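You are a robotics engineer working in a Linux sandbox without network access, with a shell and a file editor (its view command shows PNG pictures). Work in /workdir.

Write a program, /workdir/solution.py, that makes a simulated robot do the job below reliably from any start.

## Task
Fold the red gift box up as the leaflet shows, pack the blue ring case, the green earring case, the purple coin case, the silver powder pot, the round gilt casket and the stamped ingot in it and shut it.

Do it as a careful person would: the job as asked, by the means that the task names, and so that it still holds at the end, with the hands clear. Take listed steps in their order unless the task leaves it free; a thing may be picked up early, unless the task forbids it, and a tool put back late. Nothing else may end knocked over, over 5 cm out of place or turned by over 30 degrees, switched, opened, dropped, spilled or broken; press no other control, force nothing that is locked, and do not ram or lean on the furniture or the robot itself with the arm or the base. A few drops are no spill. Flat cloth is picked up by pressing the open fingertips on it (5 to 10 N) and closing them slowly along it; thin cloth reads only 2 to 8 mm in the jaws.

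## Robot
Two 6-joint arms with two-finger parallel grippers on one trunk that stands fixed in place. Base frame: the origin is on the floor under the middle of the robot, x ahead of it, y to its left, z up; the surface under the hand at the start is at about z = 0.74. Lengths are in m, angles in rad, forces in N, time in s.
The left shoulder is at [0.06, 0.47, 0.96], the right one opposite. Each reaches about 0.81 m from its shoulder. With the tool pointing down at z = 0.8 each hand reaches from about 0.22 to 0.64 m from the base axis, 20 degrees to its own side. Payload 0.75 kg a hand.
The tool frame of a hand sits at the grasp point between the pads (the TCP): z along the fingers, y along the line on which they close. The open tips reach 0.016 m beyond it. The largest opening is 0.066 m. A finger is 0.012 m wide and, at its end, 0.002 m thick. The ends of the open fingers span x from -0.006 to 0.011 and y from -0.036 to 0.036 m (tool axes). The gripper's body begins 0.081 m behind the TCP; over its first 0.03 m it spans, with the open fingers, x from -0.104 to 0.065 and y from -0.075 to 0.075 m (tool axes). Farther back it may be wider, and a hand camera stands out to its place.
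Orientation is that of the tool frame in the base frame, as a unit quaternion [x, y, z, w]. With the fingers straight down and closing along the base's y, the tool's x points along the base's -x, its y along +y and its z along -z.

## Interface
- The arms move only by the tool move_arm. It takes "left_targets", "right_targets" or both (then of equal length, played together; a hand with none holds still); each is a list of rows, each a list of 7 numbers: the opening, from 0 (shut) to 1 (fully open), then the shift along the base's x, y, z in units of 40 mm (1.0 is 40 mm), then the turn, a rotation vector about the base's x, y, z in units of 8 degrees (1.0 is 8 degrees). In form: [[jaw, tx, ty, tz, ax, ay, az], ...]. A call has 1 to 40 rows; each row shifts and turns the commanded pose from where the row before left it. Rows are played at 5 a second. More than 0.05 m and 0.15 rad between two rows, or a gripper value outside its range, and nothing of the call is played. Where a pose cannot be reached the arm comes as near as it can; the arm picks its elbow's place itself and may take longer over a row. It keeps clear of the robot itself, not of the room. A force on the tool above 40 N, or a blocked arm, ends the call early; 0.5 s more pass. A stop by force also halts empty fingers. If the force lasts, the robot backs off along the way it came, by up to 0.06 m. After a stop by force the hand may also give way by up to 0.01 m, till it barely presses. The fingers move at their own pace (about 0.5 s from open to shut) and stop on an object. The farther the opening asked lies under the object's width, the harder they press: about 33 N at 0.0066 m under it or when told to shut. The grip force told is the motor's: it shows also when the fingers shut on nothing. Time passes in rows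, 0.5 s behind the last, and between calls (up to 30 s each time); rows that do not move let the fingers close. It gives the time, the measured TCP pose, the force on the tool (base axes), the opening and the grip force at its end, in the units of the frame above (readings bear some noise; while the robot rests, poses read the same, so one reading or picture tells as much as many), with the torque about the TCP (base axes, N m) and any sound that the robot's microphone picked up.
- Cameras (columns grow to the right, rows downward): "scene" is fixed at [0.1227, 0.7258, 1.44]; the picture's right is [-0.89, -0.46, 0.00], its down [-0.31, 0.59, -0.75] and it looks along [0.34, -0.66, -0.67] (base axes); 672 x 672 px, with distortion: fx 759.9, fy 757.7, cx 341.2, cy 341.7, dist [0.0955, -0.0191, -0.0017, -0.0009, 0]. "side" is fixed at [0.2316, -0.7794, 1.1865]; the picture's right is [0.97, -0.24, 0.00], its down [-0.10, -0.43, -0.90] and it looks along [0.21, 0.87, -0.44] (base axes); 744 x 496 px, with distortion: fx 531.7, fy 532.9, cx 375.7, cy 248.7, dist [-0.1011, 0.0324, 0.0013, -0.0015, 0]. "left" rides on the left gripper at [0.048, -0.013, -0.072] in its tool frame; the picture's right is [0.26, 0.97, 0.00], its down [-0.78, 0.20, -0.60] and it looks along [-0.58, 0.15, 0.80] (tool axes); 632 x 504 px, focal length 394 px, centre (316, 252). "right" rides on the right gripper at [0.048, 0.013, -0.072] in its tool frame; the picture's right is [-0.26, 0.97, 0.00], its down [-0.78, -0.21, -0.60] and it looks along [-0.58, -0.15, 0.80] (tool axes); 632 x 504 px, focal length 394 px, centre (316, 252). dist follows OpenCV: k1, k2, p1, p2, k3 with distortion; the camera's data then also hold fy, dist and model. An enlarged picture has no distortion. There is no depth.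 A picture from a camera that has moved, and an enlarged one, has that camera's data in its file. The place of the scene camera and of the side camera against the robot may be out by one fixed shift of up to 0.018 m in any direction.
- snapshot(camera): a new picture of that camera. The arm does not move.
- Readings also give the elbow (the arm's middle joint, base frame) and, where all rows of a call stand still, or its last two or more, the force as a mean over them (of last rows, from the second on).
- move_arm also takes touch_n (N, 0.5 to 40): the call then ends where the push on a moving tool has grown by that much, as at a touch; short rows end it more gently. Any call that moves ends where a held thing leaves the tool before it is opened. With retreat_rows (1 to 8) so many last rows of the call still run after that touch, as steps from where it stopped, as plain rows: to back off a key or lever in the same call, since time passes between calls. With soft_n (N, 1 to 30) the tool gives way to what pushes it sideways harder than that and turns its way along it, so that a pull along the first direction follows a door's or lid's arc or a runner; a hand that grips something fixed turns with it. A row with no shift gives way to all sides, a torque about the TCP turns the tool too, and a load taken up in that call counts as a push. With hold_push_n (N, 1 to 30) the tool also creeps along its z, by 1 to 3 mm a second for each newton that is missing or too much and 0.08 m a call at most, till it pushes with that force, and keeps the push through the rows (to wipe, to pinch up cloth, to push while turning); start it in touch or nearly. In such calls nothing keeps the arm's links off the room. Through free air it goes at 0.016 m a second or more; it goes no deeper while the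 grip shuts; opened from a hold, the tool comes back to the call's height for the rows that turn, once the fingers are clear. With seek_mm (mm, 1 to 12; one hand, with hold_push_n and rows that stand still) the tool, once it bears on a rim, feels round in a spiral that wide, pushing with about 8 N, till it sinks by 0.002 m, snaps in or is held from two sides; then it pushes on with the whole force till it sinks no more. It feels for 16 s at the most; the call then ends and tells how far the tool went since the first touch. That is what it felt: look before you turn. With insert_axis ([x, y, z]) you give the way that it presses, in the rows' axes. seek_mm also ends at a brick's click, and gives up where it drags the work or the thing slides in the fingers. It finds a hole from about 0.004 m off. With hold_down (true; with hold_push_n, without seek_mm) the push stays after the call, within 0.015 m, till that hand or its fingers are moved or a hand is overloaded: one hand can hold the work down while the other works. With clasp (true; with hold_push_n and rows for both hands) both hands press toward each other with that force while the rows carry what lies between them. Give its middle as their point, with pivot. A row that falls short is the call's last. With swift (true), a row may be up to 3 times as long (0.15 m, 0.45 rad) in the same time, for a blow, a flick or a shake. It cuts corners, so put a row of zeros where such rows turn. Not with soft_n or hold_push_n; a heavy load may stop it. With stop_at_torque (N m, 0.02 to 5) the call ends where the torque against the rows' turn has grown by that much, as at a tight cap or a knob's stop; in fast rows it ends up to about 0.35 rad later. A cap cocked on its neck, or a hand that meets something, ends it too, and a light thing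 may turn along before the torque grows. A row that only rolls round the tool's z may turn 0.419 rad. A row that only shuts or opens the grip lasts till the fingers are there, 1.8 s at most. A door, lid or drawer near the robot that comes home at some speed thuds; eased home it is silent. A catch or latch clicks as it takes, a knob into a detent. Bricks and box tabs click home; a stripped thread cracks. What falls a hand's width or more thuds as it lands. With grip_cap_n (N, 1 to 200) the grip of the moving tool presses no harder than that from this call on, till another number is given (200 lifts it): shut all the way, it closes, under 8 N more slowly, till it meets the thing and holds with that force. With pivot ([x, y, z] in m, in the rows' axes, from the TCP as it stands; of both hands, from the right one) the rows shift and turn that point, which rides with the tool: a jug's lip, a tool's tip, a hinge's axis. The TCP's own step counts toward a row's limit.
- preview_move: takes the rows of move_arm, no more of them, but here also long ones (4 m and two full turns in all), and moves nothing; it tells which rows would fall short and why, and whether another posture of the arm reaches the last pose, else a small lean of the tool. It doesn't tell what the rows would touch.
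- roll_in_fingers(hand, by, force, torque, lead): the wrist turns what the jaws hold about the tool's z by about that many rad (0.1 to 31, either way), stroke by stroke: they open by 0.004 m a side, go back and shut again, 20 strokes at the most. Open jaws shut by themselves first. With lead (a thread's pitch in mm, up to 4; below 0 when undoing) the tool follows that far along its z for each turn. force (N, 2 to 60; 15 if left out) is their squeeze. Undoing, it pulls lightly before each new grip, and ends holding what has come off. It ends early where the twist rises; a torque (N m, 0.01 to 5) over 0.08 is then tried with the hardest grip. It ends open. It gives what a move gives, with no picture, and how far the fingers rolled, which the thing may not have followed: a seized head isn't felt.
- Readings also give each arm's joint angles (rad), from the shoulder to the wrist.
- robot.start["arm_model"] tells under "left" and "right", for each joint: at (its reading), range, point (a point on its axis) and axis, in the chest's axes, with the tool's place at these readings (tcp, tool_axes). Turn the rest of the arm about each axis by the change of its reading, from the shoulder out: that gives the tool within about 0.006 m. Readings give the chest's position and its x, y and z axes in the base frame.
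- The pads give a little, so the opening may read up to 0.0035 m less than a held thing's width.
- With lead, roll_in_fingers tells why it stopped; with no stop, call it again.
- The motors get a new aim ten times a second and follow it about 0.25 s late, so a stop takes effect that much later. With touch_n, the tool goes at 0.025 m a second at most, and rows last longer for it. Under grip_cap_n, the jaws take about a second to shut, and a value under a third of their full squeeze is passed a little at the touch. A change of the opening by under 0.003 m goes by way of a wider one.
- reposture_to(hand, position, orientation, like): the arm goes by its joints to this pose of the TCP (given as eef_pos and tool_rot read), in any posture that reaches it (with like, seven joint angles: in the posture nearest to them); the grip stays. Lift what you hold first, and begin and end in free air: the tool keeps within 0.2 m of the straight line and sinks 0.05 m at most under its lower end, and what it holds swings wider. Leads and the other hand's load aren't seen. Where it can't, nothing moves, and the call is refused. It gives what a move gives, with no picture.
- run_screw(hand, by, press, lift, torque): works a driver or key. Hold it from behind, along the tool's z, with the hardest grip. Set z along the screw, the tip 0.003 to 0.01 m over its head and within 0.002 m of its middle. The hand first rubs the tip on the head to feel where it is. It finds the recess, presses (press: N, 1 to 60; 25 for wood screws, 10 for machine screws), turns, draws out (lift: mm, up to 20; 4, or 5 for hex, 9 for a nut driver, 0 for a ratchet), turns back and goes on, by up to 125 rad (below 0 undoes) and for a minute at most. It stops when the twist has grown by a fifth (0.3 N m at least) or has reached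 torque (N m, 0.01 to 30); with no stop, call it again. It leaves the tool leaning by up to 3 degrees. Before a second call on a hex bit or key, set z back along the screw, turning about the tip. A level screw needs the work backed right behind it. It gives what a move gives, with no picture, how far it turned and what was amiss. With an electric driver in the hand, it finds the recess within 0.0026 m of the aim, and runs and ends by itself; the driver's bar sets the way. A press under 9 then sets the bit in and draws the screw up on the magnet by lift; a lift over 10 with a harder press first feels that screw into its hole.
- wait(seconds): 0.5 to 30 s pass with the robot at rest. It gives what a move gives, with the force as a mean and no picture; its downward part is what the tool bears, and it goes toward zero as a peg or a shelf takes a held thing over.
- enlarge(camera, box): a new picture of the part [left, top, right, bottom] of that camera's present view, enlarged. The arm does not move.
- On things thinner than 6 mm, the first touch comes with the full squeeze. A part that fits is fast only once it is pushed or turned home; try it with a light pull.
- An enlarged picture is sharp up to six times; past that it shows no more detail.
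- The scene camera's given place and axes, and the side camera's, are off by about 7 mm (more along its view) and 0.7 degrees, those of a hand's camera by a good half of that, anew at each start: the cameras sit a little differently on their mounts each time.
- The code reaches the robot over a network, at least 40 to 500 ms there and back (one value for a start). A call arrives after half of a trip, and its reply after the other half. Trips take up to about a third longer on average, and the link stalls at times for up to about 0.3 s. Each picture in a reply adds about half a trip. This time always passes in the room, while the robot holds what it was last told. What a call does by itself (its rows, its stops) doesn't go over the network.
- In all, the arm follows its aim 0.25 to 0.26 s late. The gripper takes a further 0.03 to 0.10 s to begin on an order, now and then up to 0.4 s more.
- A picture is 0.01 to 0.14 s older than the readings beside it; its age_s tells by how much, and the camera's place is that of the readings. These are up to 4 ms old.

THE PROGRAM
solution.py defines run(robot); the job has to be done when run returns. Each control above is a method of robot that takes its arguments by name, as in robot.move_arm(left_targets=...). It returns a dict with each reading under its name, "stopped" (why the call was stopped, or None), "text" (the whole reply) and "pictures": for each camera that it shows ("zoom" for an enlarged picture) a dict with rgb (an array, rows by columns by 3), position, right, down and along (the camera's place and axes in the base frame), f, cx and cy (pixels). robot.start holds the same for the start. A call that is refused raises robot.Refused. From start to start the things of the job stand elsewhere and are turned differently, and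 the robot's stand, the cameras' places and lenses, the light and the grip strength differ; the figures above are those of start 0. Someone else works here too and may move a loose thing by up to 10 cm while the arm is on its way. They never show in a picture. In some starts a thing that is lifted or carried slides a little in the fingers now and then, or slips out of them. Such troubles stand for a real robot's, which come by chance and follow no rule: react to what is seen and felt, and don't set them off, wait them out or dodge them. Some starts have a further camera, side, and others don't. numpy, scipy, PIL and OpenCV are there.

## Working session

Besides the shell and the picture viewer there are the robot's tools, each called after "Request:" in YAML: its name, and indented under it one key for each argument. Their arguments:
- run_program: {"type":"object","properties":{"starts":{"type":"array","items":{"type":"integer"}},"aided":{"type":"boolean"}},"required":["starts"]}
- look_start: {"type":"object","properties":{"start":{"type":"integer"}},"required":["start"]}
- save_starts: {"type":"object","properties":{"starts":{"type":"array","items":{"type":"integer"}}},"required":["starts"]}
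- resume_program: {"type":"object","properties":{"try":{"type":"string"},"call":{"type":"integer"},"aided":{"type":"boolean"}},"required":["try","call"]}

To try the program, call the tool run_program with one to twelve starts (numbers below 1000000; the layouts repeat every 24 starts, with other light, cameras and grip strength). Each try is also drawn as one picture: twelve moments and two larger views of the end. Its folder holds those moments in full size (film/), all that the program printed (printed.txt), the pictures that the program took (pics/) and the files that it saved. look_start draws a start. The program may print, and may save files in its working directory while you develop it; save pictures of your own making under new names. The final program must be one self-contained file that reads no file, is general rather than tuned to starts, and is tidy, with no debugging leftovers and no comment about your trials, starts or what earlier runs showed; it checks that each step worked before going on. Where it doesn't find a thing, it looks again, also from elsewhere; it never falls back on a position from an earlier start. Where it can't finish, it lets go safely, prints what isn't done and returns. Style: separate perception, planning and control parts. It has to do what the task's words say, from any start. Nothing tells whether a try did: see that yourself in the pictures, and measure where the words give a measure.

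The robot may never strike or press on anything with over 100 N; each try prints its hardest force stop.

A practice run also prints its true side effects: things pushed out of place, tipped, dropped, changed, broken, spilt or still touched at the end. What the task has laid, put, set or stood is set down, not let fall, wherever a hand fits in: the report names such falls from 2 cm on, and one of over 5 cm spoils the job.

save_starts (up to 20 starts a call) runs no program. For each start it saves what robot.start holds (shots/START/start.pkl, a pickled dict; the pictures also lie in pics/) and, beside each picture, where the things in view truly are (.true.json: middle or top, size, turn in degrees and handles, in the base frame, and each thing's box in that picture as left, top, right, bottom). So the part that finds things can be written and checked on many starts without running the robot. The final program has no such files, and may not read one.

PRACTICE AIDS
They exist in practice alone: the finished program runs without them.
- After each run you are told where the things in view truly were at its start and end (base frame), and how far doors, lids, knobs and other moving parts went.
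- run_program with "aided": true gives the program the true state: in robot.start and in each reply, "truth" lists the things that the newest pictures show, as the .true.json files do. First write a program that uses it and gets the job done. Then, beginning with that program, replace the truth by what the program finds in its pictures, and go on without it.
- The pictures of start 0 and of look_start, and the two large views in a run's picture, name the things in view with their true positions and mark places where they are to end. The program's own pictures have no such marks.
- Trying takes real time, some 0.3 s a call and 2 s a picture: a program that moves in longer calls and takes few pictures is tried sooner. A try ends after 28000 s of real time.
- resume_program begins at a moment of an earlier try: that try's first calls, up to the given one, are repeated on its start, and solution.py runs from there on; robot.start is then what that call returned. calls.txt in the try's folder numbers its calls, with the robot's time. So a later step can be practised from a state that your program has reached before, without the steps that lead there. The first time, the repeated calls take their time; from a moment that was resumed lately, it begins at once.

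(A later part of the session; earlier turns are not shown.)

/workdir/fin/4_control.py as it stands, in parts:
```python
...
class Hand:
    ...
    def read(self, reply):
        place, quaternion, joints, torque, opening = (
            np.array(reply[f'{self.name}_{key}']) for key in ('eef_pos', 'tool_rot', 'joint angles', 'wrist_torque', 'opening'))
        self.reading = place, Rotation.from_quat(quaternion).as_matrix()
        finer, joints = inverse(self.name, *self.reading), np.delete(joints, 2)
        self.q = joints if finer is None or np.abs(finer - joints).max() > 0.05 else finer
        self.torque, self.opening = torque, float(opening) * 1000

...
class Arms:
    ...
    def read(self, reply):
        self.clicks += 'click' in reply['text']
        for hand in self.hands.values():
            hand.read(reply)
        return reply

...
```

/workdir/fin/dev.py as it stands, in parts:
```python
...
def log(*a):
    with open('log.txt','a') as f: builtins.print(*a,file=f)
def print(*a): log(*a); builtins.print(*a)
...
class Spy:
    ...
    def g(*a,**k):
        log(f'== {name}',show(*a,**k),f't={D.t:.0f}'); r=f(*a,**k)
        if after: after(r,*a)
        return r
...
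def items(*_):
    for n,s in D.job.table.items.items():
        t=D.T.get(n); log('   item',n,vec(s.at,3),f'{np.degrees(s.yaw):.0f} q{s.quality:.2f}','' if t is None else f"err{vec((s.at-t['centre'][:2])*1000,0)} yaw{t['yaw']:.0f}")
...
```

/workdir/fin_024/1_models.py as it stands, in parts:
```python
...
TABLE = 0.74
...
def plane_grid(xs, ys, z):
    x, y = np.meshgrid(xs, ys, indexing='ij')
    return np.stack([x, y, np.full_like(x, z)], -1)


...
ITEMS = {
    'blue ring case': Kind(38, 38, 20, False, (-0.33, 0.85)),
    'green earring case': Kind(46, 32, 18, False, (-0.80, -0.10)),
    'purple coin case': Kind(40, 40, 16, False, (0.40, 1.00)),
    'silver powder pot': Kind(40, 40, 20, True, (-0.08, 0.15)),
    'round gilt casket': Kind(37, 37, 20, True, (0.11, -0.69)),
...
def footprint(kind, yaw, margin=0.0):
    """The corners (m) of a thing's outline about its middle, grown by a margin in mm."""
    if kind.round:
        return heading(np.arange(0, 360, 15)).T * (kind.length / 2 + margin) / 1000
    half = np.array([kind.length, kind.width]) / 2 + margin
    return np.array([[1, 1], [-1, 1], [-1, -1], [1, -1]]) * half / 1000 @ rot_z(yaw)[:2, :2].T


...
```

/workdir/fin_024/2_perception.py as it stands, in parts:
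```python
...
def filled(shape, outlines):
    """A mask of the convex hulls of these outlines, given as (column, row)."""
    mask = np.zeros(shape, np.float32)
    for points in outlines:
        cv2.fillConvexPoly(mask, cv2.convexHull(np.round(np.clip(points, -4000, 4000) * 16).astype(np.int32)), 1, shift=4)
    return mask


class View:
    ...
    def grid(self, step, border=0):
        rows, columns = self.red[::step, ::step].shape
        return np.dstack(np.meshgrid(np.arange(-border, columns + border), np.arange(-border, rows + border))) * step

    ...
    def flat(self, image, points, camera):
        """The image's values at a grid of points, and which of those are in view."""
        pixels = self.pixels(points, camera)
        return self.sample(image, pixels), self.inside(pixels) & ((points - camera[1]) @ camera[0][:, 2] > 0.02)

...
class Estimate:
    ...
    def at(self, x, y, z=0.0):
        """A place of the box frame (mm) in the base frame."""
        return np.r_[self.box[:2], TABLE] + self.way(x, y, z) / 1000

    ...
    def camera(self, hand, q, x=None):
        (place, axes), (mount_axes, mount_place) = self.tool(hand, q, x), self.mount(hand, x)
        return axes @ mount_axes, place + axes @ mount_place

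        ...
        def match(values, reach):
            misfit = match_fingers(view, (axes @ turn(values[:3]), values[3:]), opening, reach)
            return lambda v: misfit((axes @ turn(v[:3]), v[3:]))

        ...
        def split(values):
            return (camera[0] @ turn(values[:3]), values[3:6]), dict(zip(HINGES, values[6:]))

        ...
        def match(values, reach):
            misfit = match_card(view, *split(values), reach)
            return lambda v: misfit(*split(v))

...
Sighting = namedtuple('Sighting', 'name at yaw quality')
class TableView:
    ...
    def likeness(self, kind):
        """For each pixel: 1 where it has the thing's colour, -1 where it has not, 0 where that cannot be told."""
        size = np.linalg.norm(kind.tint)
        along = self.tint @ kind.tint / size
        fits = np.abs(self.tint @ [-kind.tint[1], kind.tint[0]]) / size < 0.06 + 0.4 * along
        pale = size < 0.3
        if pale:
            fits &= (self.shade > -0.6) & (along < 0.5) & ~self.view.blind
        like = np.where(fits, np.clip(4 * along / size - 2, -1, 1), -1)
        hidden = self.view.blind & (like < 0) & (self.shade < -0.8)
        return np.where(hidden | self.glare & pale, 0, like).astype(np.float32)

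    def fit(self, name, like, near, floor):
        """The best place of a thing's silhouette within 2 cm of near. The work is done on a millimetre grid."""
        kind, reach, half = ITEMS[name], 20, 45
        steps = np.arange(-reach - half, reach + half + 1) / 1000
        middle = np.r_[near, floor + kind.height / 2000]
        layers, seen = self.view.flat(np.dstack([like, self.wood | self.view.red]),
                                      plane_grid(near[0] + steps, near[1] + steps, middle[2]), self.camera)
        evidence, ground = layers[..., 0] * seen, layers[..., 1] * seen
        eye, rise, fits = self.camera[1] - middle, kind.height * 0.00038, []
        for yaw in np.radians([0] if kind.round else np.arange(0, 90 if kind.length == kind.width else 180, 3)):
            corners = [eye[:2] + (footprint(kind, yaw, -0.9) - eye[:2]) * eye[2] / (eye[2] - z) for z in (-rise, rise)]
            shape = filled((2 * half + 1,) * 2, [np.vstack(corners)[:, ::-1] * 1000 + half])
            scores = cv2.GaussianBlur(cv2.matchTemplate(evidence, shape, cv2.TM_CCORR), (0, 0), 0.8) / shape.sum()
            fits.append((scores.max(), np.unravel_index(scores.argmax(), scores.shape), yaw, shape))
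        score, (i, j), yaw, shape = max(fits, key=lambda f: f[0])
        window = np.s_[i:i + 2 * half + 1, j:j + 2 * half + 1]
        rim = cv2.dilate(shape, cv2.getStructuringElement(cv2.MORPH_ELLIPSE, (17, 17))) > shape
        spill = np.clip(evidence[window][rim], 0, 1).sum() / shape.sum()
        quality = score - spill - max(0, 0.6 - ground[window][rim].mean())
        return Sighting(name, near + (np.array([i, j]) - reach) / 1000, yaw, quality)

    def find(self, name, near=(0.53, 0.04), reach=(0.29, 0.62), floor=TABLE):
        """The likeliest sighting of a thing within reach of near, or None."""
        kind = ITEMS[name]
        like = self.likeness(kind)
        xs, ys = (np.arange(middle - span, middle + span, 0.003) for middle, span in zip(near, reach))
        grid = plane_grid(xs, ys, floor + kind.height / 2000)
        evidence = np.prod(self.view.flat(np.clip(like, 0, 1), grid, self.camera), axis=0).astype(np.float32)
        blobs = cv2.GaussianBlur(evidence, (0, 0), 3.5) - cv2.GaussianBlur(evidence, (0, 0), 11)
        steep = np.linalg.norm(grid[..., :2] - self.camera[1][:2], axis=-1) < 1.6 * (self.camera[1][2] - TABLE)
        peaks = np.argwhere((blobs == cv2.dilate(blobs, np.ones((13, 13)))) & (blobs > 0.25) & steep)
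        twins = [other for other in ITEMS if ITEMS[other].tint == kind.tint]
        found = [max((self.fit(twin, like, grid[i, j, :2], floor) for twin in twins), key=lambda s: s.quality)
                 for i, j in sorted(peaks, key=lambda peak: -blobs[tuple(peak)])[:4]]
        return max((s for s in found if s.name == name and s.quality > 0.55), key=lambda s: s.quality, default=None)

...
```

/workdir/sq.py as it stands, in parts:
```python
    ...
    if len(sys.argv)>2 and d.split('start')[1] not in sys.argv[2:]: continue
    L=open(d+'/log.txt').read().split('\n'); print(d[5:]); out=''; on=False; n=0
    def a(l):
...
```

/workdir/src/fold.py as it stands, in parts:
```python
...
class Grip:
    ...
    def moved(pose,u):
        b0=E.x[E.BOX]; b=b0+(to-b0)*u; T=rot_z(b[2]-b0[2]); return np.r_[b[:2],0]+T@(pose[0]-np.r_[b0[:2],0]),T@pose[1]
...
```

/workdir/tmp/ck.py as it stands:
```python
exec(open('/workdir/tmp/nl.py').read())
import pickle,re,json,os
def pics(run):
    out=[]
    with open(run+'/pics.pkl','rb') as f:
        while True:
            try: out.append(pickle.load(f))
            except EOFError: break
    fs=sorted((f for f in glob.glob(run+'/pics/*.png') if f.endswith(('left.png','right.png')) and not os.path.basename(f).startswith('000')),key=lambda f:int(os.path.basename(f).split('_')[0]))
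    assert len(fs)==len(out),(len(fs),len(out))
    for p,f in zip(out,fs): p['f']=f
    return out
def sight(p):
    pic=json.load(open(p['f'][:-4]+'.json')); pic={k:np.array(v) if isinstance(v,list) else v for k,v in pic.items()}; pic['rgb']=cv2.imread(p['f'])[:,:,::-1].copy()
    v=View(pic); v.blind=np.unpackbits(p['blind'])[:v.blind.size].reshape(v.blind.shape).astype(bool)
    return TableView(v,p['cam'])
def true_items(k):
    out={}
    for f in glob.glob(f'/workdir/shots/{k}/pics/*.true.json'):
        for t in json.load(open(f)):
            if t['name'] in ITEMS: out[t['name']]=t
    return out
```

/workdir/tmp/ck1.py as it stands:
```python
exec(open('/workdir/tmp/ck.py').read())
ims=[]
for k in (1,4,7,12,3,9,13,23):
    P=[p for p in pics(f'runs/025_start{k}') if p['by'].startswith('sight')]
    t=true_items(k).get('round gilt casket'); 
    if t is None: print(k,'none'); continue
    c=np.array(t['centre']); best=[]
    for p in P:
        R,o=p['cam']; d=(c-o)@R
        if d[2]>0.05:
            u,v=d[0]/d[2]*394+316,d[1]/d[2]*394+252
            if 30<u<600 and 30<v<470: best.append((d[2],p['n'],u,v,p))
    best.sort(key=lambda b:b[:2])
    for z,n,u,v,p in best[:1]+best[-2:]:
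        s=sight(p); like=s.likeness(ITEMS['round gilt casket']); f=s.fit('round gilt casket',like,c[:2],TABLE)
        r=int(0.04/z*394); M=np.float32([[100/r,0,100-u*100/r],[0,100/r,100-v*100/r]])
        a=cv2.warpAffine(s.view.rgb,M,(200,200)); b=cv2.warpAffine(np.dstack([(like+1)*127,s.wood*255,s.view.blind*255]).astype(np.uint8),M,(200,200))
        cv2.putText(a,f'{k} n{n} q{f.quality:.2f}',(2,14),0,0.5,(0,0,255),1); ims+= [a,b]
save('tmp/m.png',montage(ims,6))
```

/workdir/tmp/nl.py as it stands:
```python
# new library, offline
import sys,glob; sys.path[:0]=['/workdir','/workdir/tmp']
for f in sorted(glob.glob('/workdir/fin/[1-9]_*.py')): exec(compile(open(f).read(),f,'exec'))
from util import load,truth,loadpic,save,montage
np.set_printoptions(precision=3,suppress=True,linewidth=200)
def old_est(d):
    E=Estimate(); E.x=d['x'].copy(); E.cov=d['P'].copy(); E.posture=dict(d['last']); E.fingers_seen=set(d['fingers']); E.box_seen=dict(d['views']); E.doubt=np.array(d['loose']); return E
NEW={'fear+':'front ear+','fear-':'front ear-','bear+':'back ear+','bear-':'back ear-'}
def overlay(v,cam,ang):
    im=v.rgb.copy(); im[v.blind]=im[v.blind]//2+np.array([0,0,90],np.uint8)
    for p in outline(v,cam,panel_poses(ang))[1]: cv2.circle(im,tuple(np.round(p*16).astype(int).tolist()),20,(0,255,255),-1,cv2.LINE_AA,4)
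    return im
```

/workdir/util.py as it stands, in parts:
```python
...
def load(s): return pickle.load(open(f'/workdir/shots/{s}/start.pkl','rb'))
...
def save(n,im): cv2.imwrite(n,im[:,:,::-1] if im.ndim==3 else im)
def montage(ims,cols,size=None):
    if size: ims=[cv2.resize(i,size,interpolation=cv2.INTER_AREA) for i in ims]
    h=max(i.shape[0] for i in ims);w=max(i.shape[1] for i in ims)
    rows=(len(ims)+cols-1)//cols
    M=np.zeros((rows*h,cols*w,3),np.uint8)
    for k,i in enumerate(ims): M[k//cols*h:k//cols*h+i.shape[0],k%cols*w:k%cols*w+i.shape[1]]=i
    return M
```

View /workdir/tmp/m.png

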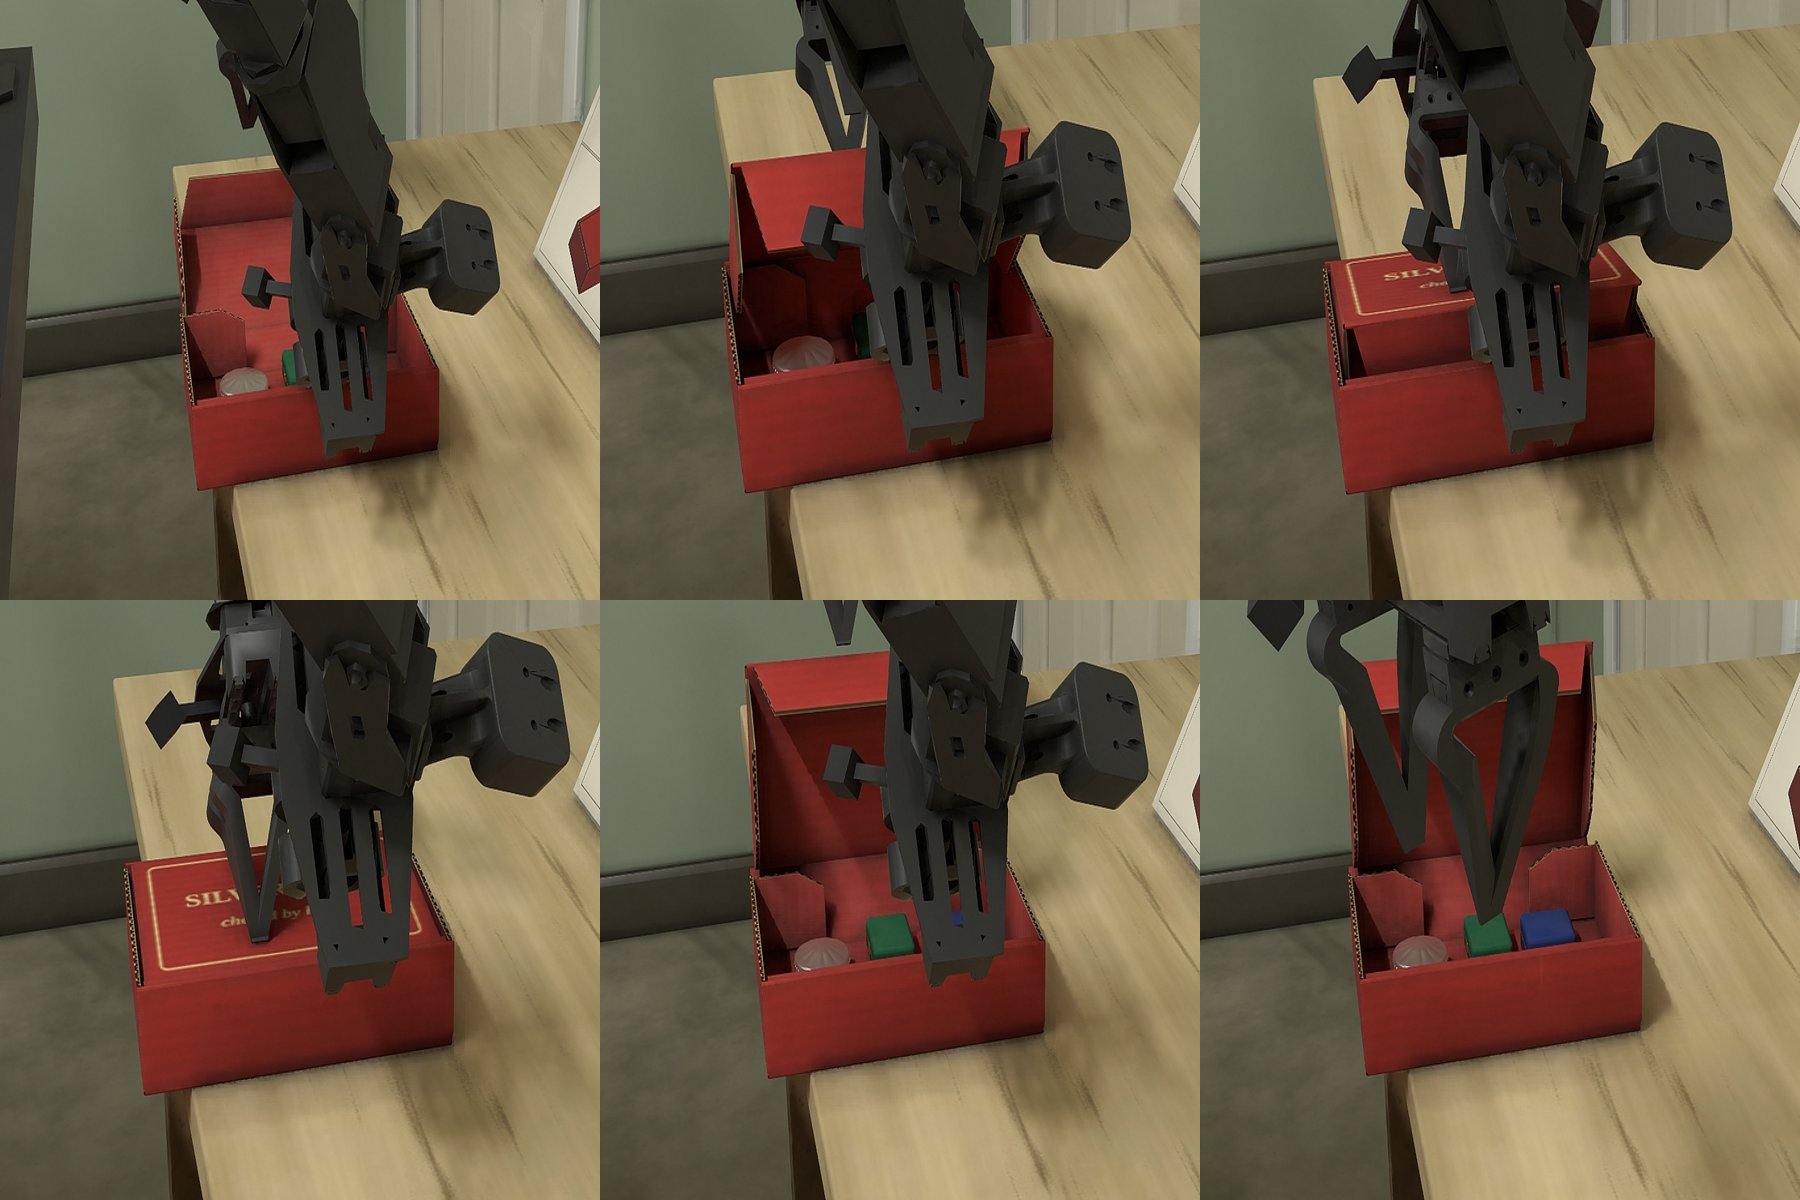

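```bash
cd /workdir; export OMP_NUM_THREADS=1 OPENBLAS_NUM_THREADS=1; grep -n "def truth" -A8 util.py; python3 - <<'E'
import json
d=json.load(open('/workdir/shots/1/pics/000_scene.true.json')); print(type(d), list(d)[:5]); 
k=[k for k in d if isinstance(d[k],list)]; print(k); print([t for t in d[k[0]] if 'casket' in str(t)][:1])
E
```

```text
3:def truth(s):
4-    d={}
5-    for f in glob.glob(f'/workdir/shots/{s}/pics/*.true.json'):
6-        for t in json.load(open(f))['things']: d[t['name']]=t
7-    return d
8-def loadpic(path):
9-    p=json.load(open(path[:-4]+'.json'))
10-    for k in ('position','right','down','along','dist'):
11-        if k in p: p[k]=np.array(p[k])
<class 'dict'> ['time_s', 'things']
['things']
[{'name': 'round gilt casket', 'centre': [0.379, -0.24, 0.75], 'size': [0.037, 0.037, 0.02], 'yaw': 47.0, 'tilt': 0, 'foot_top_z': [0.74, 0.76], 'box': [339, 463, 376, 498]}]
```

```bash
cd /workdir; export OMP_NUM_THREADS=1 OPENBLAS_NUM_THREADS=1; sed -i "s/for t in json.load(open(f)):/for t in json.load(open(f))['things']:/" tmp/ck.py; rm tmp/m.png; python3 tmp/ck1.py
```

```text
(no output)
```

View /workdir/tmp/m.png

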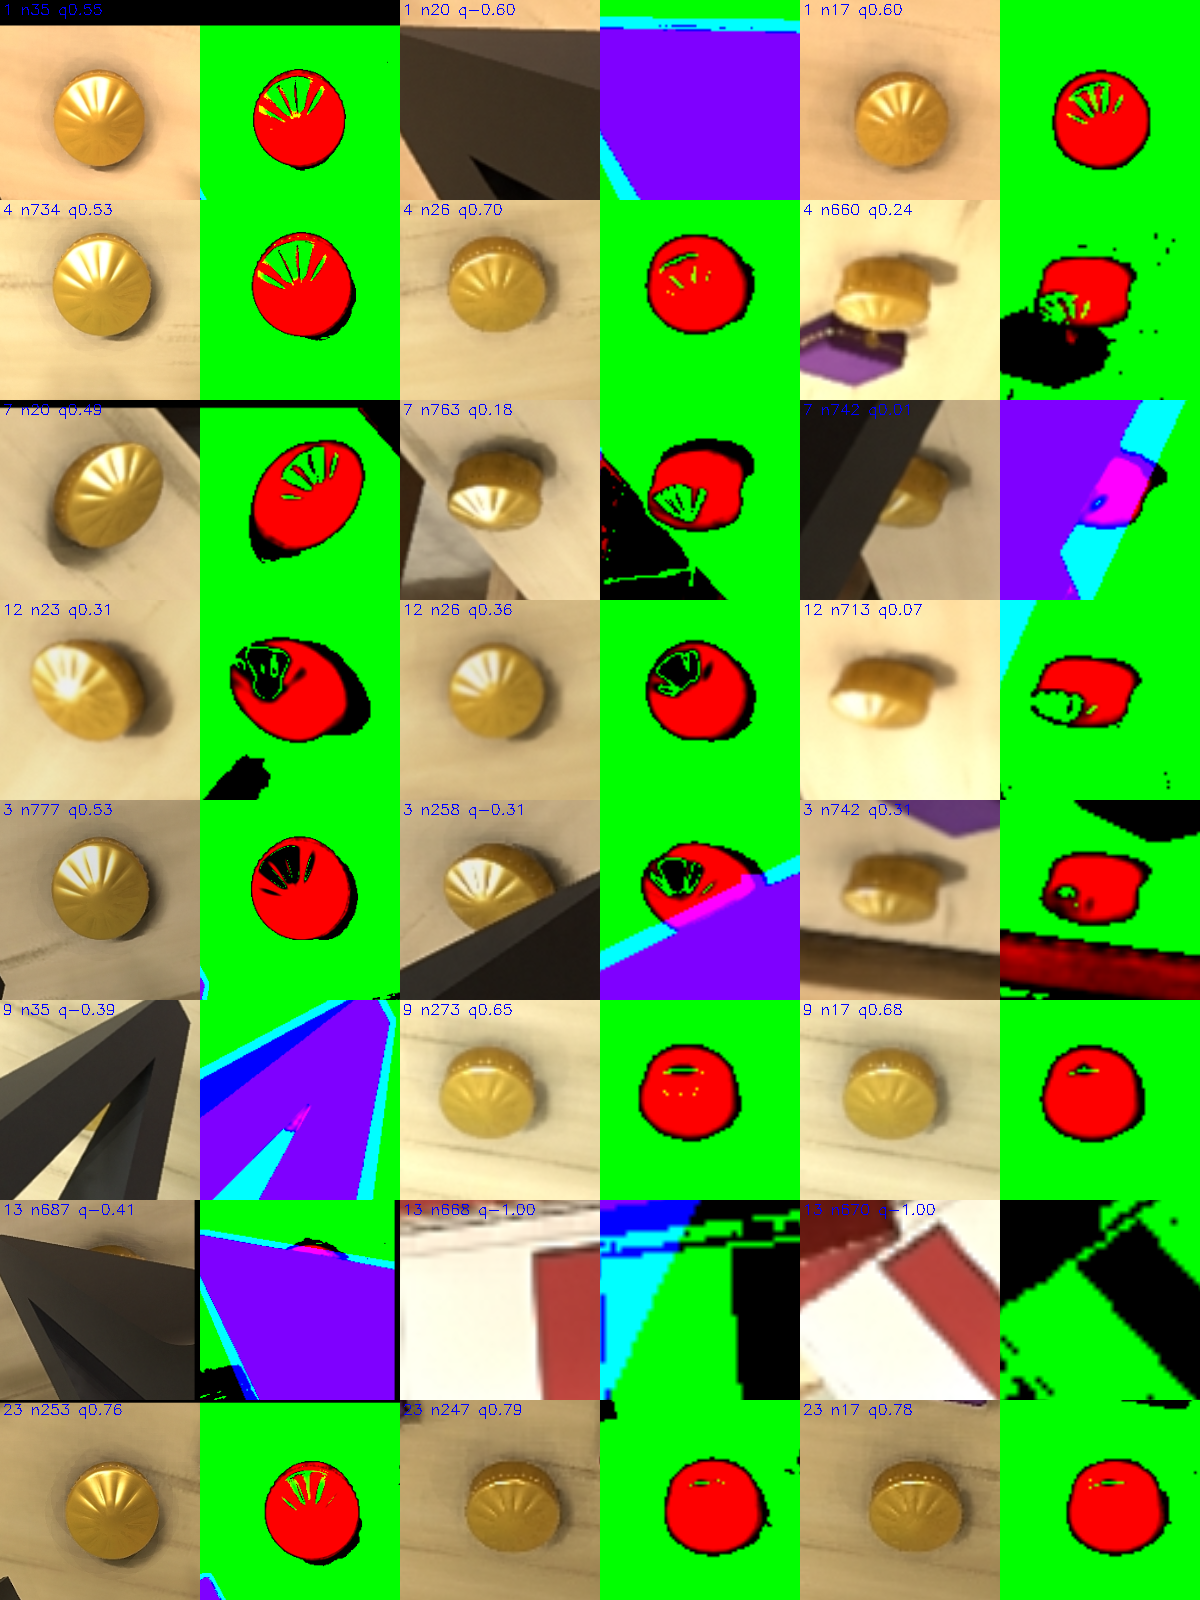

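```bash
cd /workdir; export OMP_NUM_THREADS=1 OPENBLAS_NUM_THREADS=1; cp -r fin fin_025; grep -n "^def filled" -A8 fin/2_perception.py; grep -n "^def grown" -A4 fin/2_perception.py
cat > tmp/ck2.py <<'E'
exec(open('/workdir/tmp/ck.py').read())
import time
res={n:[] for n in ITEMS}; false=[]
for k in map(int,sys.argv[1].split(',')):
    run=f'runs/025_start{k}'; T=true_items(k); moved={}; n=0
    for l in open(run+'/log.txt'):
        m=re.match(r'#(\d+)',l)
        if m: n=int(m.group(1))
        if l.startswith('== shift_thing'):
            for name in ITEMS:
                if name in l: moved.setdefault(name,n)
    for p in pics(run):
        if not p['by'].startswith('sight'): continue
        s=sight(p)
        for name in ITEMS:
            if name not in T or p['n']>moved.get(name,1e9): continue
            c=np.array(T[name]['centre']); R,o=p['cam']; d=(c-o)@R; u,v=d[0]/d[2]*394+316,d[1]/d[2]*394+252
            vis=d[2]>0.05 and 40<u<590 and 40<v<464 and not s.view.blind[int(v)-25:int(v)+25,int(u)-25:int(u)+25].any() and np.linalg.norm((c-o)[:2])<1.5*(o[2]-TABLE)
            f=s.find(name)
            e=None if f is None else np.linalg.norm(f.at-c[:2])*1000
            if e is not None and e>15: false.append((k,p['n'],name,round(f.quality,2),f.at.round(3).tolist()))
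            elif vis: res[name].append((k,p['n'],0 if f is None else f.quality,np.nan if f is None else e,d[2]))
for n,r in res.items():
    r=np.array(r); print(n,len(r),'miss',[(int(a[0]),int(a[1])) for a in r if a[2]==0],'q10/50',np.percentile(r[:,2][r[:,2]>0],[10,50]).round(2),'err',np.nanpercentile(r[:,3],[50,95]).round(1))
print('false',false)
E
python3 - <<'E'
import re
s=open('fin/2_perception.py').read()
s=s.replace("""        hidden = self.view.blind & (like < 0) & (self.shade < -0.8)
""","""        blobs = cv2.findContours((like > 0).astype(np.uint8), cv2.RETR_EXTERNAL, cv2.CHAIN_APPROX_SIMPLE)[0]
        hulls = [cv2.convexHull(blob) for blob in blobs if cv2.contourArea(blob) > max(100, 0.55 * cv2.contourArea(cv2.convexHull(blob)))]
        highlight = (filled(like.shape, [hull[:, 0] for hull in hulls]) > 0) & (self.shade > -0.25) & (not pale)
        like = np.where(highlight, 1, like)
        hidden = self.view.blind & (like < 0) & (self.shade < -0.8)
""")
open('fin/2_perception.py','w').write(s)
E
(time python3 tmp/ck2.py 1,3,4,6,7,9 > tmp/a.txt) 2>&1 | grep real & python3 tmp/ck2.py 10,12,13,18,20,23 > tmp/b.txt; wait; cat tmp/a.txt tmp/b.txt
```

```text
11:def filled(shape, outlines):
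12-    """A mask of the convex hulls of these outlines, given as (column, row)."""
13-    mask = np.zeros(shape, np.float32)
14-    for points in outlines:
15-        cv2.fillConvexPoly(mask, cv2.convexHull(np.round(np.clip(points, -4000, 4000) * 16).astype(np.int32)), 1, shift=4)
16-    return mask
17-
18-
19-class View:
7:def grown(mask, size):
8-    return cv2.dilate(mask.astype(np.uint8), np.ones((size, size), np.uint8)) > 0
9-
10-
11-def filled(shape, outlines):
real	2m17.853s
blue ring case 9 miss [] q10/50 [0.71 0.77] err [5.8 8.3]
green earring case 24 miss [] q10/50 [0.65 0.73] err [4.1 7.8]
purple coin case 28 miss [] q10/50 [0.71 0.84] err [3.6 9.1]
silver powder pot 17 miss [(6, 26)] q10/50 [0.58 0.71] err [3.2 5.2]
round gilt casket 51 miss [(3, 779), (4, 697), (4, 707), (4, 717), (4, 736), (4, 746)] q10/50 [0.7  0.81] err [5.  8.1]
stamped ingot 27 miss [(1, 23), (3, 17), (3, 23), (3, 26), (3, 252), (3, 258), (3, 261), (6, 17), (6, 20), (6, 231), (6, 234), (6, 644), (6, 660), (7, 23), (7, 29), (7, 300), (7, 306), (7, 788), (7, 794)] q10/50 [0.65 0.72] err [ 6.4 11.7]
false [(7, 34, 'silver powder pot', np.float32(0.58), [0.265, -0.093]), (7, 311, 'silver powder pot', np.float32(0.55), [0.267, -0.093]), (7, 782, 'stamped ingot', np.float32(0.69), [0.743, -0.164]), (9, 17, 'stamped ingot', np.float32(0.66), [0.755, -0.173])]
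blue ring case 16 miss [] q10/50 [0.74 0.83] err [3.8 6.6]
green earring case 23 miss [(10, 16), (10, 19), (12, 16), (23, 19), (23, 249)] q10/50 [0.61 0.65] err [4.4 9.4]
purple coin case 26 miss [(10, 35)] q10/50 [0.66 0.84] err [5.8 7.3]
silver powder pot 30 miss [(12, 16), (12, 19), (12, 287), (12, 290), (13, 16), (13, 19), (13, 237), (13, 240), (13, 672)] q10/50 [0.56 0.64] err [4.5 7.1]
round gilt casket 41 miss [] q10/50 [0.7  0.76] err [5.1 7.2]
stamped ingot 33 miss [(12, 23), (12, 26), (12, 29), (12, 294), (12, 297), (12, 300), (12, 726), (12, 750), (13, 26), (13, 32), (13, 253), (18, 656), (18, 672), (20, 17), (20, 683), (23, 34)] q10/50 [0.63 0.72] err [4.5 6.8]
false [(13, 34, 'silver powder pot', np.float32(0.57), [0.265, -0.11]), (13, 672, 'stamped ingot', np.float32(0.63), [0.647, 0.066]), (23, 34, 'silver powder pot', np.float32(0.59), [0.272, -0.072])]
```

```bash
cd /workdir; export OMP_NUM_THREADS=1 OPENBLAS_NUM_THREADS=1; cat > tmp/ck3.py <<'E'
exec(open('/workdir/tmp/ck.py').read())
I,S,G,C,P_='stamped ingot','silver powder pot','green earring case','round gilt casket','purple coin case'
L=[(1,23,I),(3,17,I),(3,23,I),(6,17,I),(6,644,I),(7,23,I),(12,23,I),(12,726,I),(13,26,I),(18,656,I),(20,17,I),(23,34,I),(6,26,S),(12,16,S),(13,16,S),(13,672,S),(10,16,G),(23,19,G),(10,35,P_),(4,697,C),
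(7,34,S,(0.265,-0.093)),(7,782,I,(0.743,-0.164)),(9,17,I,(0.755,-0.173)),(13,672,I,(0.647,0.066))]
ims=[]; cache={}
for k,n,name,*at in L:
    if k not in cache: cache[k]=pics(f'runs/025_start{k}')
    p=[p for p in cache[k] if p['n']==n][0]; c=np.r_[at[0],0.75] if at else np.array(true_items(k)[name]['centre'])
    R,o=p['cam']; d=(c-o)@R; z=d[2]; u,v=d[0]/d[2]*394+316,d[1]/d[2]*394+252
    s=sight(p); like=s.likeness(ITEMS[name]); f=s.fit(name,like,c[:2],TABLE); g=s.fit(I if name==S else S,like,c[:2],TABLE)
    r=int(0.05/z*394); M=np.float32([[100/r,0,100-u*100/r],[0,100/r,100-v*100/r]])
    a=cv2.warpAffine(s.view.rgb,M,(200,200)); b=cv2.warpAffine(np.dstack([(like+1)*127,s.wood*255,s.view.blind*255]).astype(np.uint8),M,(200,200))
    cv2.putText(a,f'{k} n{n} q{f.quality:.2f}/{g.quality:.2f}',(2,14),0,0.5,(0,0,255),1); ims+= [a,b]
save('tmp/m.png',montage(ims,8))
E
python3 tmp/ck3.py
```

```text
(no output)
```

View /workdir/tmp/m.png

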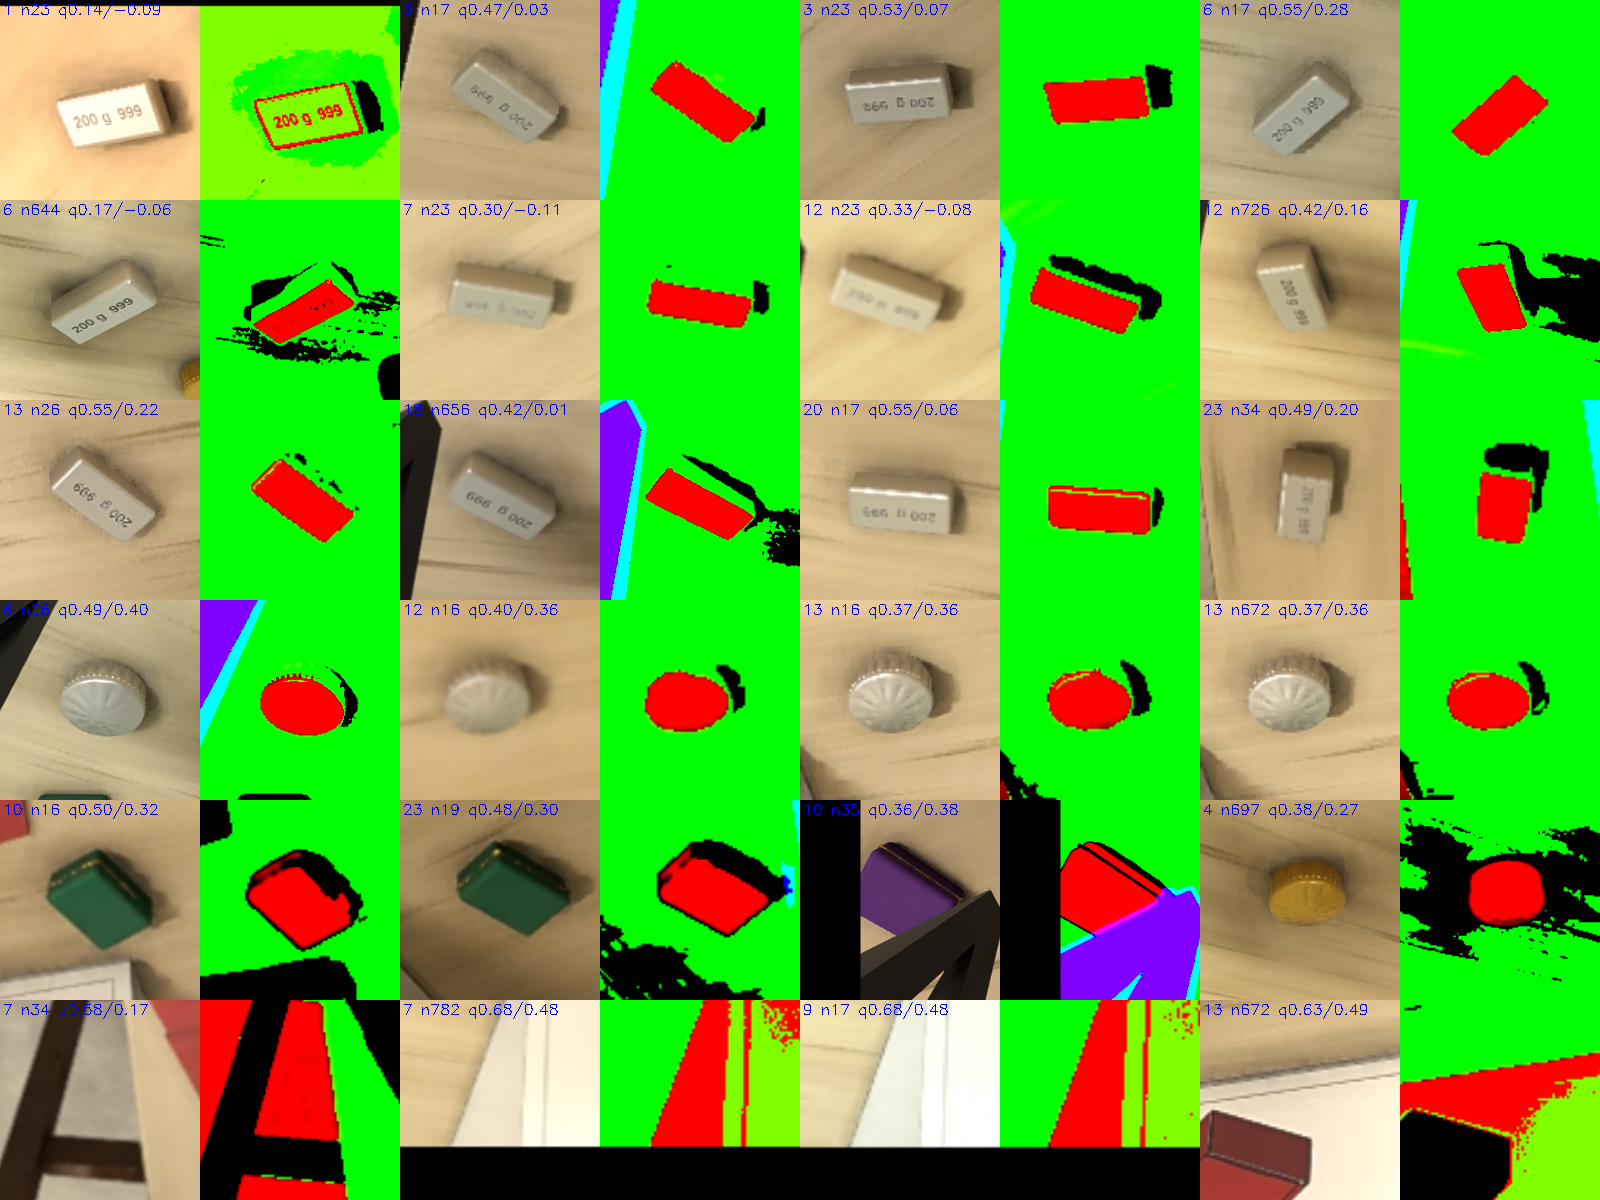

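```bash
cd /workdir; export OMP_NUM_THREADS=1 OPENBLAS_NUM_THREADS=1; python3 - <<'E'
s=open('fin/2_perception.py').read()
a=s.index("        like = np.where(fits, np.clip(4 * along"); b=s.index("    def find(self, name")
s=s[:a]+'''        like = np.where(fits, np.clip(4 * along / size - 2, -1, 1), -1)
        hidden = self.view.blind & (like < 0) & (self.shade < -0.8)
        like = np.where(hidden | self.glare & pale, 0, like)
        blobs = cv2.findContours((like > 0).astype(np.uint8), cv2.RETR_EXTERNAL, cv2.CHAIN_APPROX_SIMPLE)[0]
        solid = [blob[:, 0] for blob in blobs if cv2.contourArea(blob) > 100 + 0.55 * cv2.contourArea(cv2.convexHull(blob))]
        highlight = (filled(like.shape, solid) > 0) & (self.glare if pale else self.shade > -0.25)
        return np.where(highlight, 1, like).astype(np.float32)

    def fit(self, name, like, near, floor):
        """The best place of a thing within 2 cm of near, on a millimetre grid. Its top must show its colour; its sides may."""
        kind, reach, half = ITEMS[name], 20, 48
        steps = np.arange(-reach - half, reach + half + 1) / 1000
        middle = np.r_[near, floor + kind.height / 1000]
        ground = self.wood | self.view.red | (np.linalg.norm(self.tint, axis=-1) < 0.15) & (like < 0) & (self.shade > -0.9)
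        layers, seen = self.view.flat(np.dstack([like, ground]), plane_grid(near[0] + steps, near[1] + steps, middle[2]), self.camera)
        evidence, ground = layers[..., 0] * seen, layers[..., 1] * seen
        eye, fits = self.camera[1] - middle, []
        for yaw in np.radians([0] if kind.round else np.arange(0, 90 if kind.length == kind.width else 180, 3)):
            lid = footprint(kind, yaw, -1.0)
            foot = eye[:2] + (lid - eye[:2]) * eye[2] / (eye[2] + 0.9 * kind.height / 1000)
            top, whole = (filled((2 * half + 1,) * 2, [corners[:, ::-1] * 1000 + half]) for corners in (lid, np.vstack([lid, foot])))
            scores = cv2.matchTemplate(evidence, top, cv2.TM_CCORR) + cv2.matchTemplate(evidence.clip(0), whole - top, cv2.TM_CCORR)
            scores = cv2.GaussianBlur(scores, (0, 0), 0.8)
            fits.append((scores.max(), np.unravel_index(scores.argmax(), scores.shape), yaw, top, whole))
        _, (i, j), yaw, top, whole = max(fits, key=lambda f: f[0])
        evidence, ground = (layer[i:i + 2 * half + 1, j:j + 2 * half + 1] for layer in (evidence, ground))
        rim = cv2.dilate(whole, cv2.getStructuringElement(cv2.MORPH_ELLIPSE, (17, 17))) > whole
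        quality = (np.sum(evidence * top) - evidence[rim].clip(0).sum()) / top.sum() - max(0, 0.6 - ground[rim].mean())
        return Sighting(name, near + (np.array([i, j]) - reach) / 1000, yaw, quality)

'''+s[b:]
s=s.replace("near=(0.53, 0.04), reach=(0.29, 0.62)","near=(0.545, 0.04), reach=(0.255, 0.62)").replace("grid = plane_grid(xs, ys, floor + kind.height / 2000)","grid = plane_grid(xs, ys, floor + kind.height / 1000)")
open('fin/2_perception.py','w').write(s)
E
python3 tmp/ck2.py 1,3,4,6,7,9 > tmp/a.txt & python3 tmp/ck2.py 10,12,13,18,20,23 > tmp/b.txt; wait; cat tmp/a.txt tmp/b.txt; python3 - <<'E'
exec(open('/workdir/tmp/ck.py').read())
P=np.array([t['centre'] for k in range(24) for t in true_items(k).values()]); print(len(P),P.min(0),P.max(0))
for k in range(24): print(k,' '.join(f"{n.split()[0][:2]}({t['centre'][0]:.2f},{t['centre'][1]:.2f})" for n,t in true_items(k).items())) if k in (3,8,11,14) else 0
E
```

```text
blue ring case 9 miss [] q10/50 [0.93 0.95] err [ 6.1 10.2]
green earring case 24 miss [] q10/50 [0.92 0.94] err [5.  8.7]
purple coin case 28 miss [] q10/50 [0.94 0.95] err [5.  8.8]
silver powder pot 17 miss [] q10/50 [0.95 0.96] err [5.  8.5]
round gilt casket 50 miss [] q10/50 [0.9  0.95] err [ 6.1 11.4]
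stamped ingot 28 miss [] q10/50 [0.87 0.93] err [4.2 7.8]
false [(4, 699, 'round gilt casket', np.float32(0.91), [0.468, -0.411]), (4, 709, 'round gilt casket', np.float32(0.91), [0.468, -0.412]), (4, 719, 'round gilt casket', np.float32(0.92), [0.468, -0.41]), (4, 738, 'round gilt casket', np.float32(0.91), [0.468, -0.411]), (4, 748, 'round gilt casket', np.float32(0.91), [0.469, -0.412]), (6, 236, 'stamped ingot', np.float32(0.6), [0.666, 0.236]), (9, 696, 'round gilt casket', np.float32(0.91), [0.556, -0.296])]
blue ring case 16 miss [] q10/50 [0.94 0.95] err [4.2 6.8]
green earring case 23 miss [] q10/50 [0.9  0.93] err [ 7.2 12. ]
purple coin case 26 miss [(10, 35)] q10/50 [0.94 0.96] err [6.1 8.1]
silver powder pot 30 miss [] q10/50 [0.93 0.95] err [ 7.3 10.9]
round gilt casket 41 miss [] q10/50 [0.92 0.94] err [ 7.1 12. ]
stamped ingot 33 miss [] q10/50 [0.87 0.92] err [4.5 9.1]
false [(13, 237, 'stamped ingot', np.float32(0.56), [0.636, 0.054]), (18, 22, 'stamped ingot', np.float32(0.64), [0.663, 0.228]), (18, 26, 'round gilt casket', np.float32(0.91), [0.535, -0.295]), (20, 274, 'stamped ingot', np.float32(0.56), [0.478, 0.549])]
144 [ 0.305 -0.474  0.748] [0.722 0.513 0.75 ]
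3 bl(0.54,0.22) gr(0.40,0.40) pu(0.44,-0.36) si(0.36,0.33) ro(0.42,-0.47) st(0.54,-0.37)
8 bl(0.51,0.39) gr(0.40,0.51) pu(0.53,-0.33) si(0.63,0.44) ro(0.43,-0.14) st(0.53,-0.18)
11 bl(0.54,0.42) gr(0.44,0.38) pu(0.38,-0.20) si(0.37,0.36) ro(0.68,-0.36) st(0.46,-0.31)
14 bl(0.50,0.30) gr(0.35,0.31) pu(0.35,-0.32) si(0.46,0.44) ro(0.50,-0.47) st(0.45,-0.26)
```

```bash
cd /workdir; export OMP_NUM_THREADS=1 OPENBLAS_NUM_THREADS=1; cat > tmp/ck4.py <<'E'
exec(open('/workdir/tmp/ck.py').read())
out=[]
for k in map(int,sys.argv[1].split(',')):
    run=f'runs/025_start{k}'; T=true_items(k); moved={}; n=0
    for l in open(run+'/log.txt'):
        m=re.match(r'#(\d+)',l)
        if m: n=int(m.group(1))
        if l.startswith('== shift_thing'):
            for name in ITEMS:
                if name in l: moved.setdefault(name,n)
    for p in pics(run):
        if not p['by'].startswith('sight'): continue
        s=None
        for name in ITEMS:
            if p['n']>moved.get(name,1e9): continue
            c=np.array(T[name]['centre']); R,o=p['cam']; d=(c-o)@R; u,v=d[0]/d[2]*394+316,d[1]/d[2]*394+252
            if not(d[2]>0.05 and 40<u<590 and 40<v<464): continue
            s=s or sight(p); f=s.find(name,c[:2],(0.04,0.04))
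            if f is None or f.quality<0.8: continue
            dy=(np.degrees(f.yaw)-T[name]['yaw']+45)%90-45
            out.append((k,p['n'],list(ITEMS).index(name),p['h']=='left',*(f.at-c[:2])*1000,*((c-o)[:2]/(o[2]-0.76)),o[2]-0.76,dy))
np.save(sys.argv[2],out)
E
python3 tmp/ck4.py 1,3,4,6,7,9 tmp/e1 & python3 tmp/ck4.py 10,12,13,18,20,23 tmp/e2; wait; python3 - <<'E'
import numpy as np
np.set_printoptions(precision=1,suppress=True,linewidth=200)
E=np.vstack([np.load('/workdir/tmp/e1.npy'),np.load('/workdir/tmp/e2.npy')])
keys=sorted({(r[0],r[3]) for r in E}); A=[];b=[]
for r in E:
    for a in (0,1):
        row=np.zeros(2*len(keys)+6); row[2*keys.index((r[0],r[3]))+a]=1; row[2*len(keys)+int(r[2])]=r[6+a]; A.append(row); b.append(r[4+a])
x=np.linalg.lstsq(np.array(A),np.array(b),rcond=None)[0]; res=(np.array(b)-np.array(A)@x).reshape(-1,2)
print('dh',x[-6:],'offsets',x[:-6].reshape(-1,2).mean(0),x[:-6].reshape(-1,2).std(0),'res',res.std(0))
near=E[:,8]<0.17
for r,e in zip(E[near],res[near]): print(r[[0,1,2,4,5]],e,r[9].round(1),end=' ; ')
for i in (0,1,2,5): print('\nyaw',i,E[E[:,2]==i,9].std(),end='')
E
```

```text
dh [-3.6 -3.5 -2.1 -5.9 -6.3 -0.8] offsets [-0.7  1.3] [3.4 3.2] res [1.2 1.1]
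[ 1. 35.  4.  6.  1.] [ 0.5 -0.1] 43.0 ; [ 1. 37.  4. -1. -4.] [-1.2 -0.9] 43.0 ; [ 1. 39.  4.  5.  0.] [-0.4 -0.4] 43.0 ; [ 1. 41.  4. -1. -4.] [-1.  -0.8] 43.0 ; [ 1. 43.  4.  6.  1.] [0.5 0.6] 43.0 ; [ 1. 45.  4.  0. -4.] [-0.1 -0.8] 43.0 ; [ 1. 47.  4.  6.  0.] [ 0.6 -0.4] 43.0 ; [ 1. 49.  4. -1. -4.] [-1.1 -0.8] 43.0 ; [ 1. 51.  4.  5.  0.] [-0.3 -0.4] 43.0 ; [ 1. 53.  4. -1. -4.] [-1.1 -0.9] 43.0 ; [ 1. 55.  4.  6.  0.] [ 0.7 -0.4] 43.0 ; [  3. 777.   4.  -5.   2.] [-0.8 -1.4] 0.0 ; [  3. 779.   4. -11.  -3.] [-1.3 -0.6] 0.0 ; [  4. 695.   4.  -5.   1.] [ 2.1 -0.1] -32.0 ; [  4. 697.   4. -11.  -3.] [1.3 1. ] -32.0 ; [  4. 699.   4. -14.  -9.] [-0.7 -0.3] -32.0 ; [  4. 705.   4.  -7.   1.] [ 0.2 -0.1] -32.0 ; [  4. 707.   4. -11.  -4.] [1.5 0. ] -32.0 ; [  4. 709.   4. -14. -10.] [-0.6 -1.2] -32.0 ; [  4. 715.   4.  -7.   1.] [ 0.3 -0. ] -32.0 ; [  4. 717.   4. -10.  -3.] [2.4 1. ] -32.0 ; [  4. 719.   4. -14.  -8.] [-0.6  0.7] -32.0 ; [  4. 734.   4.  -7.   1.] [ 0.3 -0. ] -32.0 ; [  4. 736.   4. -11.  -4.] [ 1.2 -0.1] -32.0 ; [  4. 738.   4. -14.  -9.] [-0.7 -0.3] -32.0 ; [  4. 744.   4.  -7.   1.] [ 0.2 -0. ] -32.0 ; [  4. 746.   4. -11.  -3.] [1.5 1. ] -32.0 ; [  4. 748.   4. -13.  -9.] [ 0.4 -0.3] -32.0 ; [  4. 763.   4.  -7.   1.] [0.3 0. ] -32.0 ; [ 6. 26.  3. -6.  1.] [-0.6 -1.6] -34.0 ; [ 6. 34.  1. -2.  4.] [1.1 0.6] 0.0 ; [ 6. 43.  5.  3.  2.] [0.  1.1] 0.0 ; [  6. 644.   5.   1.   1.] [-1.8  0.5] 0.0 ; [  6. 660.   5.   1.   2.] [-1.7  1.4] 0.0 ; [  9. 696.   4. -15.  -7.] [-2.8 -0.3] 10.0 ; [ 10.  35.   4. -13.   1.] [-2.3 -2.3] -18.0 ; [ 12.  52.   3. -11.  -2.] [-0.  -0.7] -32.0 ; [ 12. 726.   5.  -9.  -4.] [-1.8 -2. ] 1.0 ; [ 12. 750.   5.  -8.  -3.] [-1.2 -1.6] -2.0 ; [ 13. 695.   4. -12.  -2.] [ 1.8 -0.7] -38.0 ; [ 18.  26.   4. -15.   6.] [-0.8  0.2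] 36.0 ; [18. 35.  0. -5.  1.] [0.4 0.8] 1.0 ; [ 18. 656.   5.  -2.   1.] [ 1.7 -1.6] 2.0 ; [ 20. 683.   5.   0.   1.] [0.1 0.1] 0.0 ; [23. 38.  4.  0.  6.] [ 2.7 -0.3] 26.0 ; [23. 43.  4. -9.  1.] [-2.   0.2] 26.0 ; [ 23. 649.   3.  -1.   0.] [-0.4 -1.8] 28.0 ; 
yaw 0 1.4361206801300348
yaw 1 0.8623879740299506
yaw 2 1.259881576697424
yaw 5 1.2651426549998217
```

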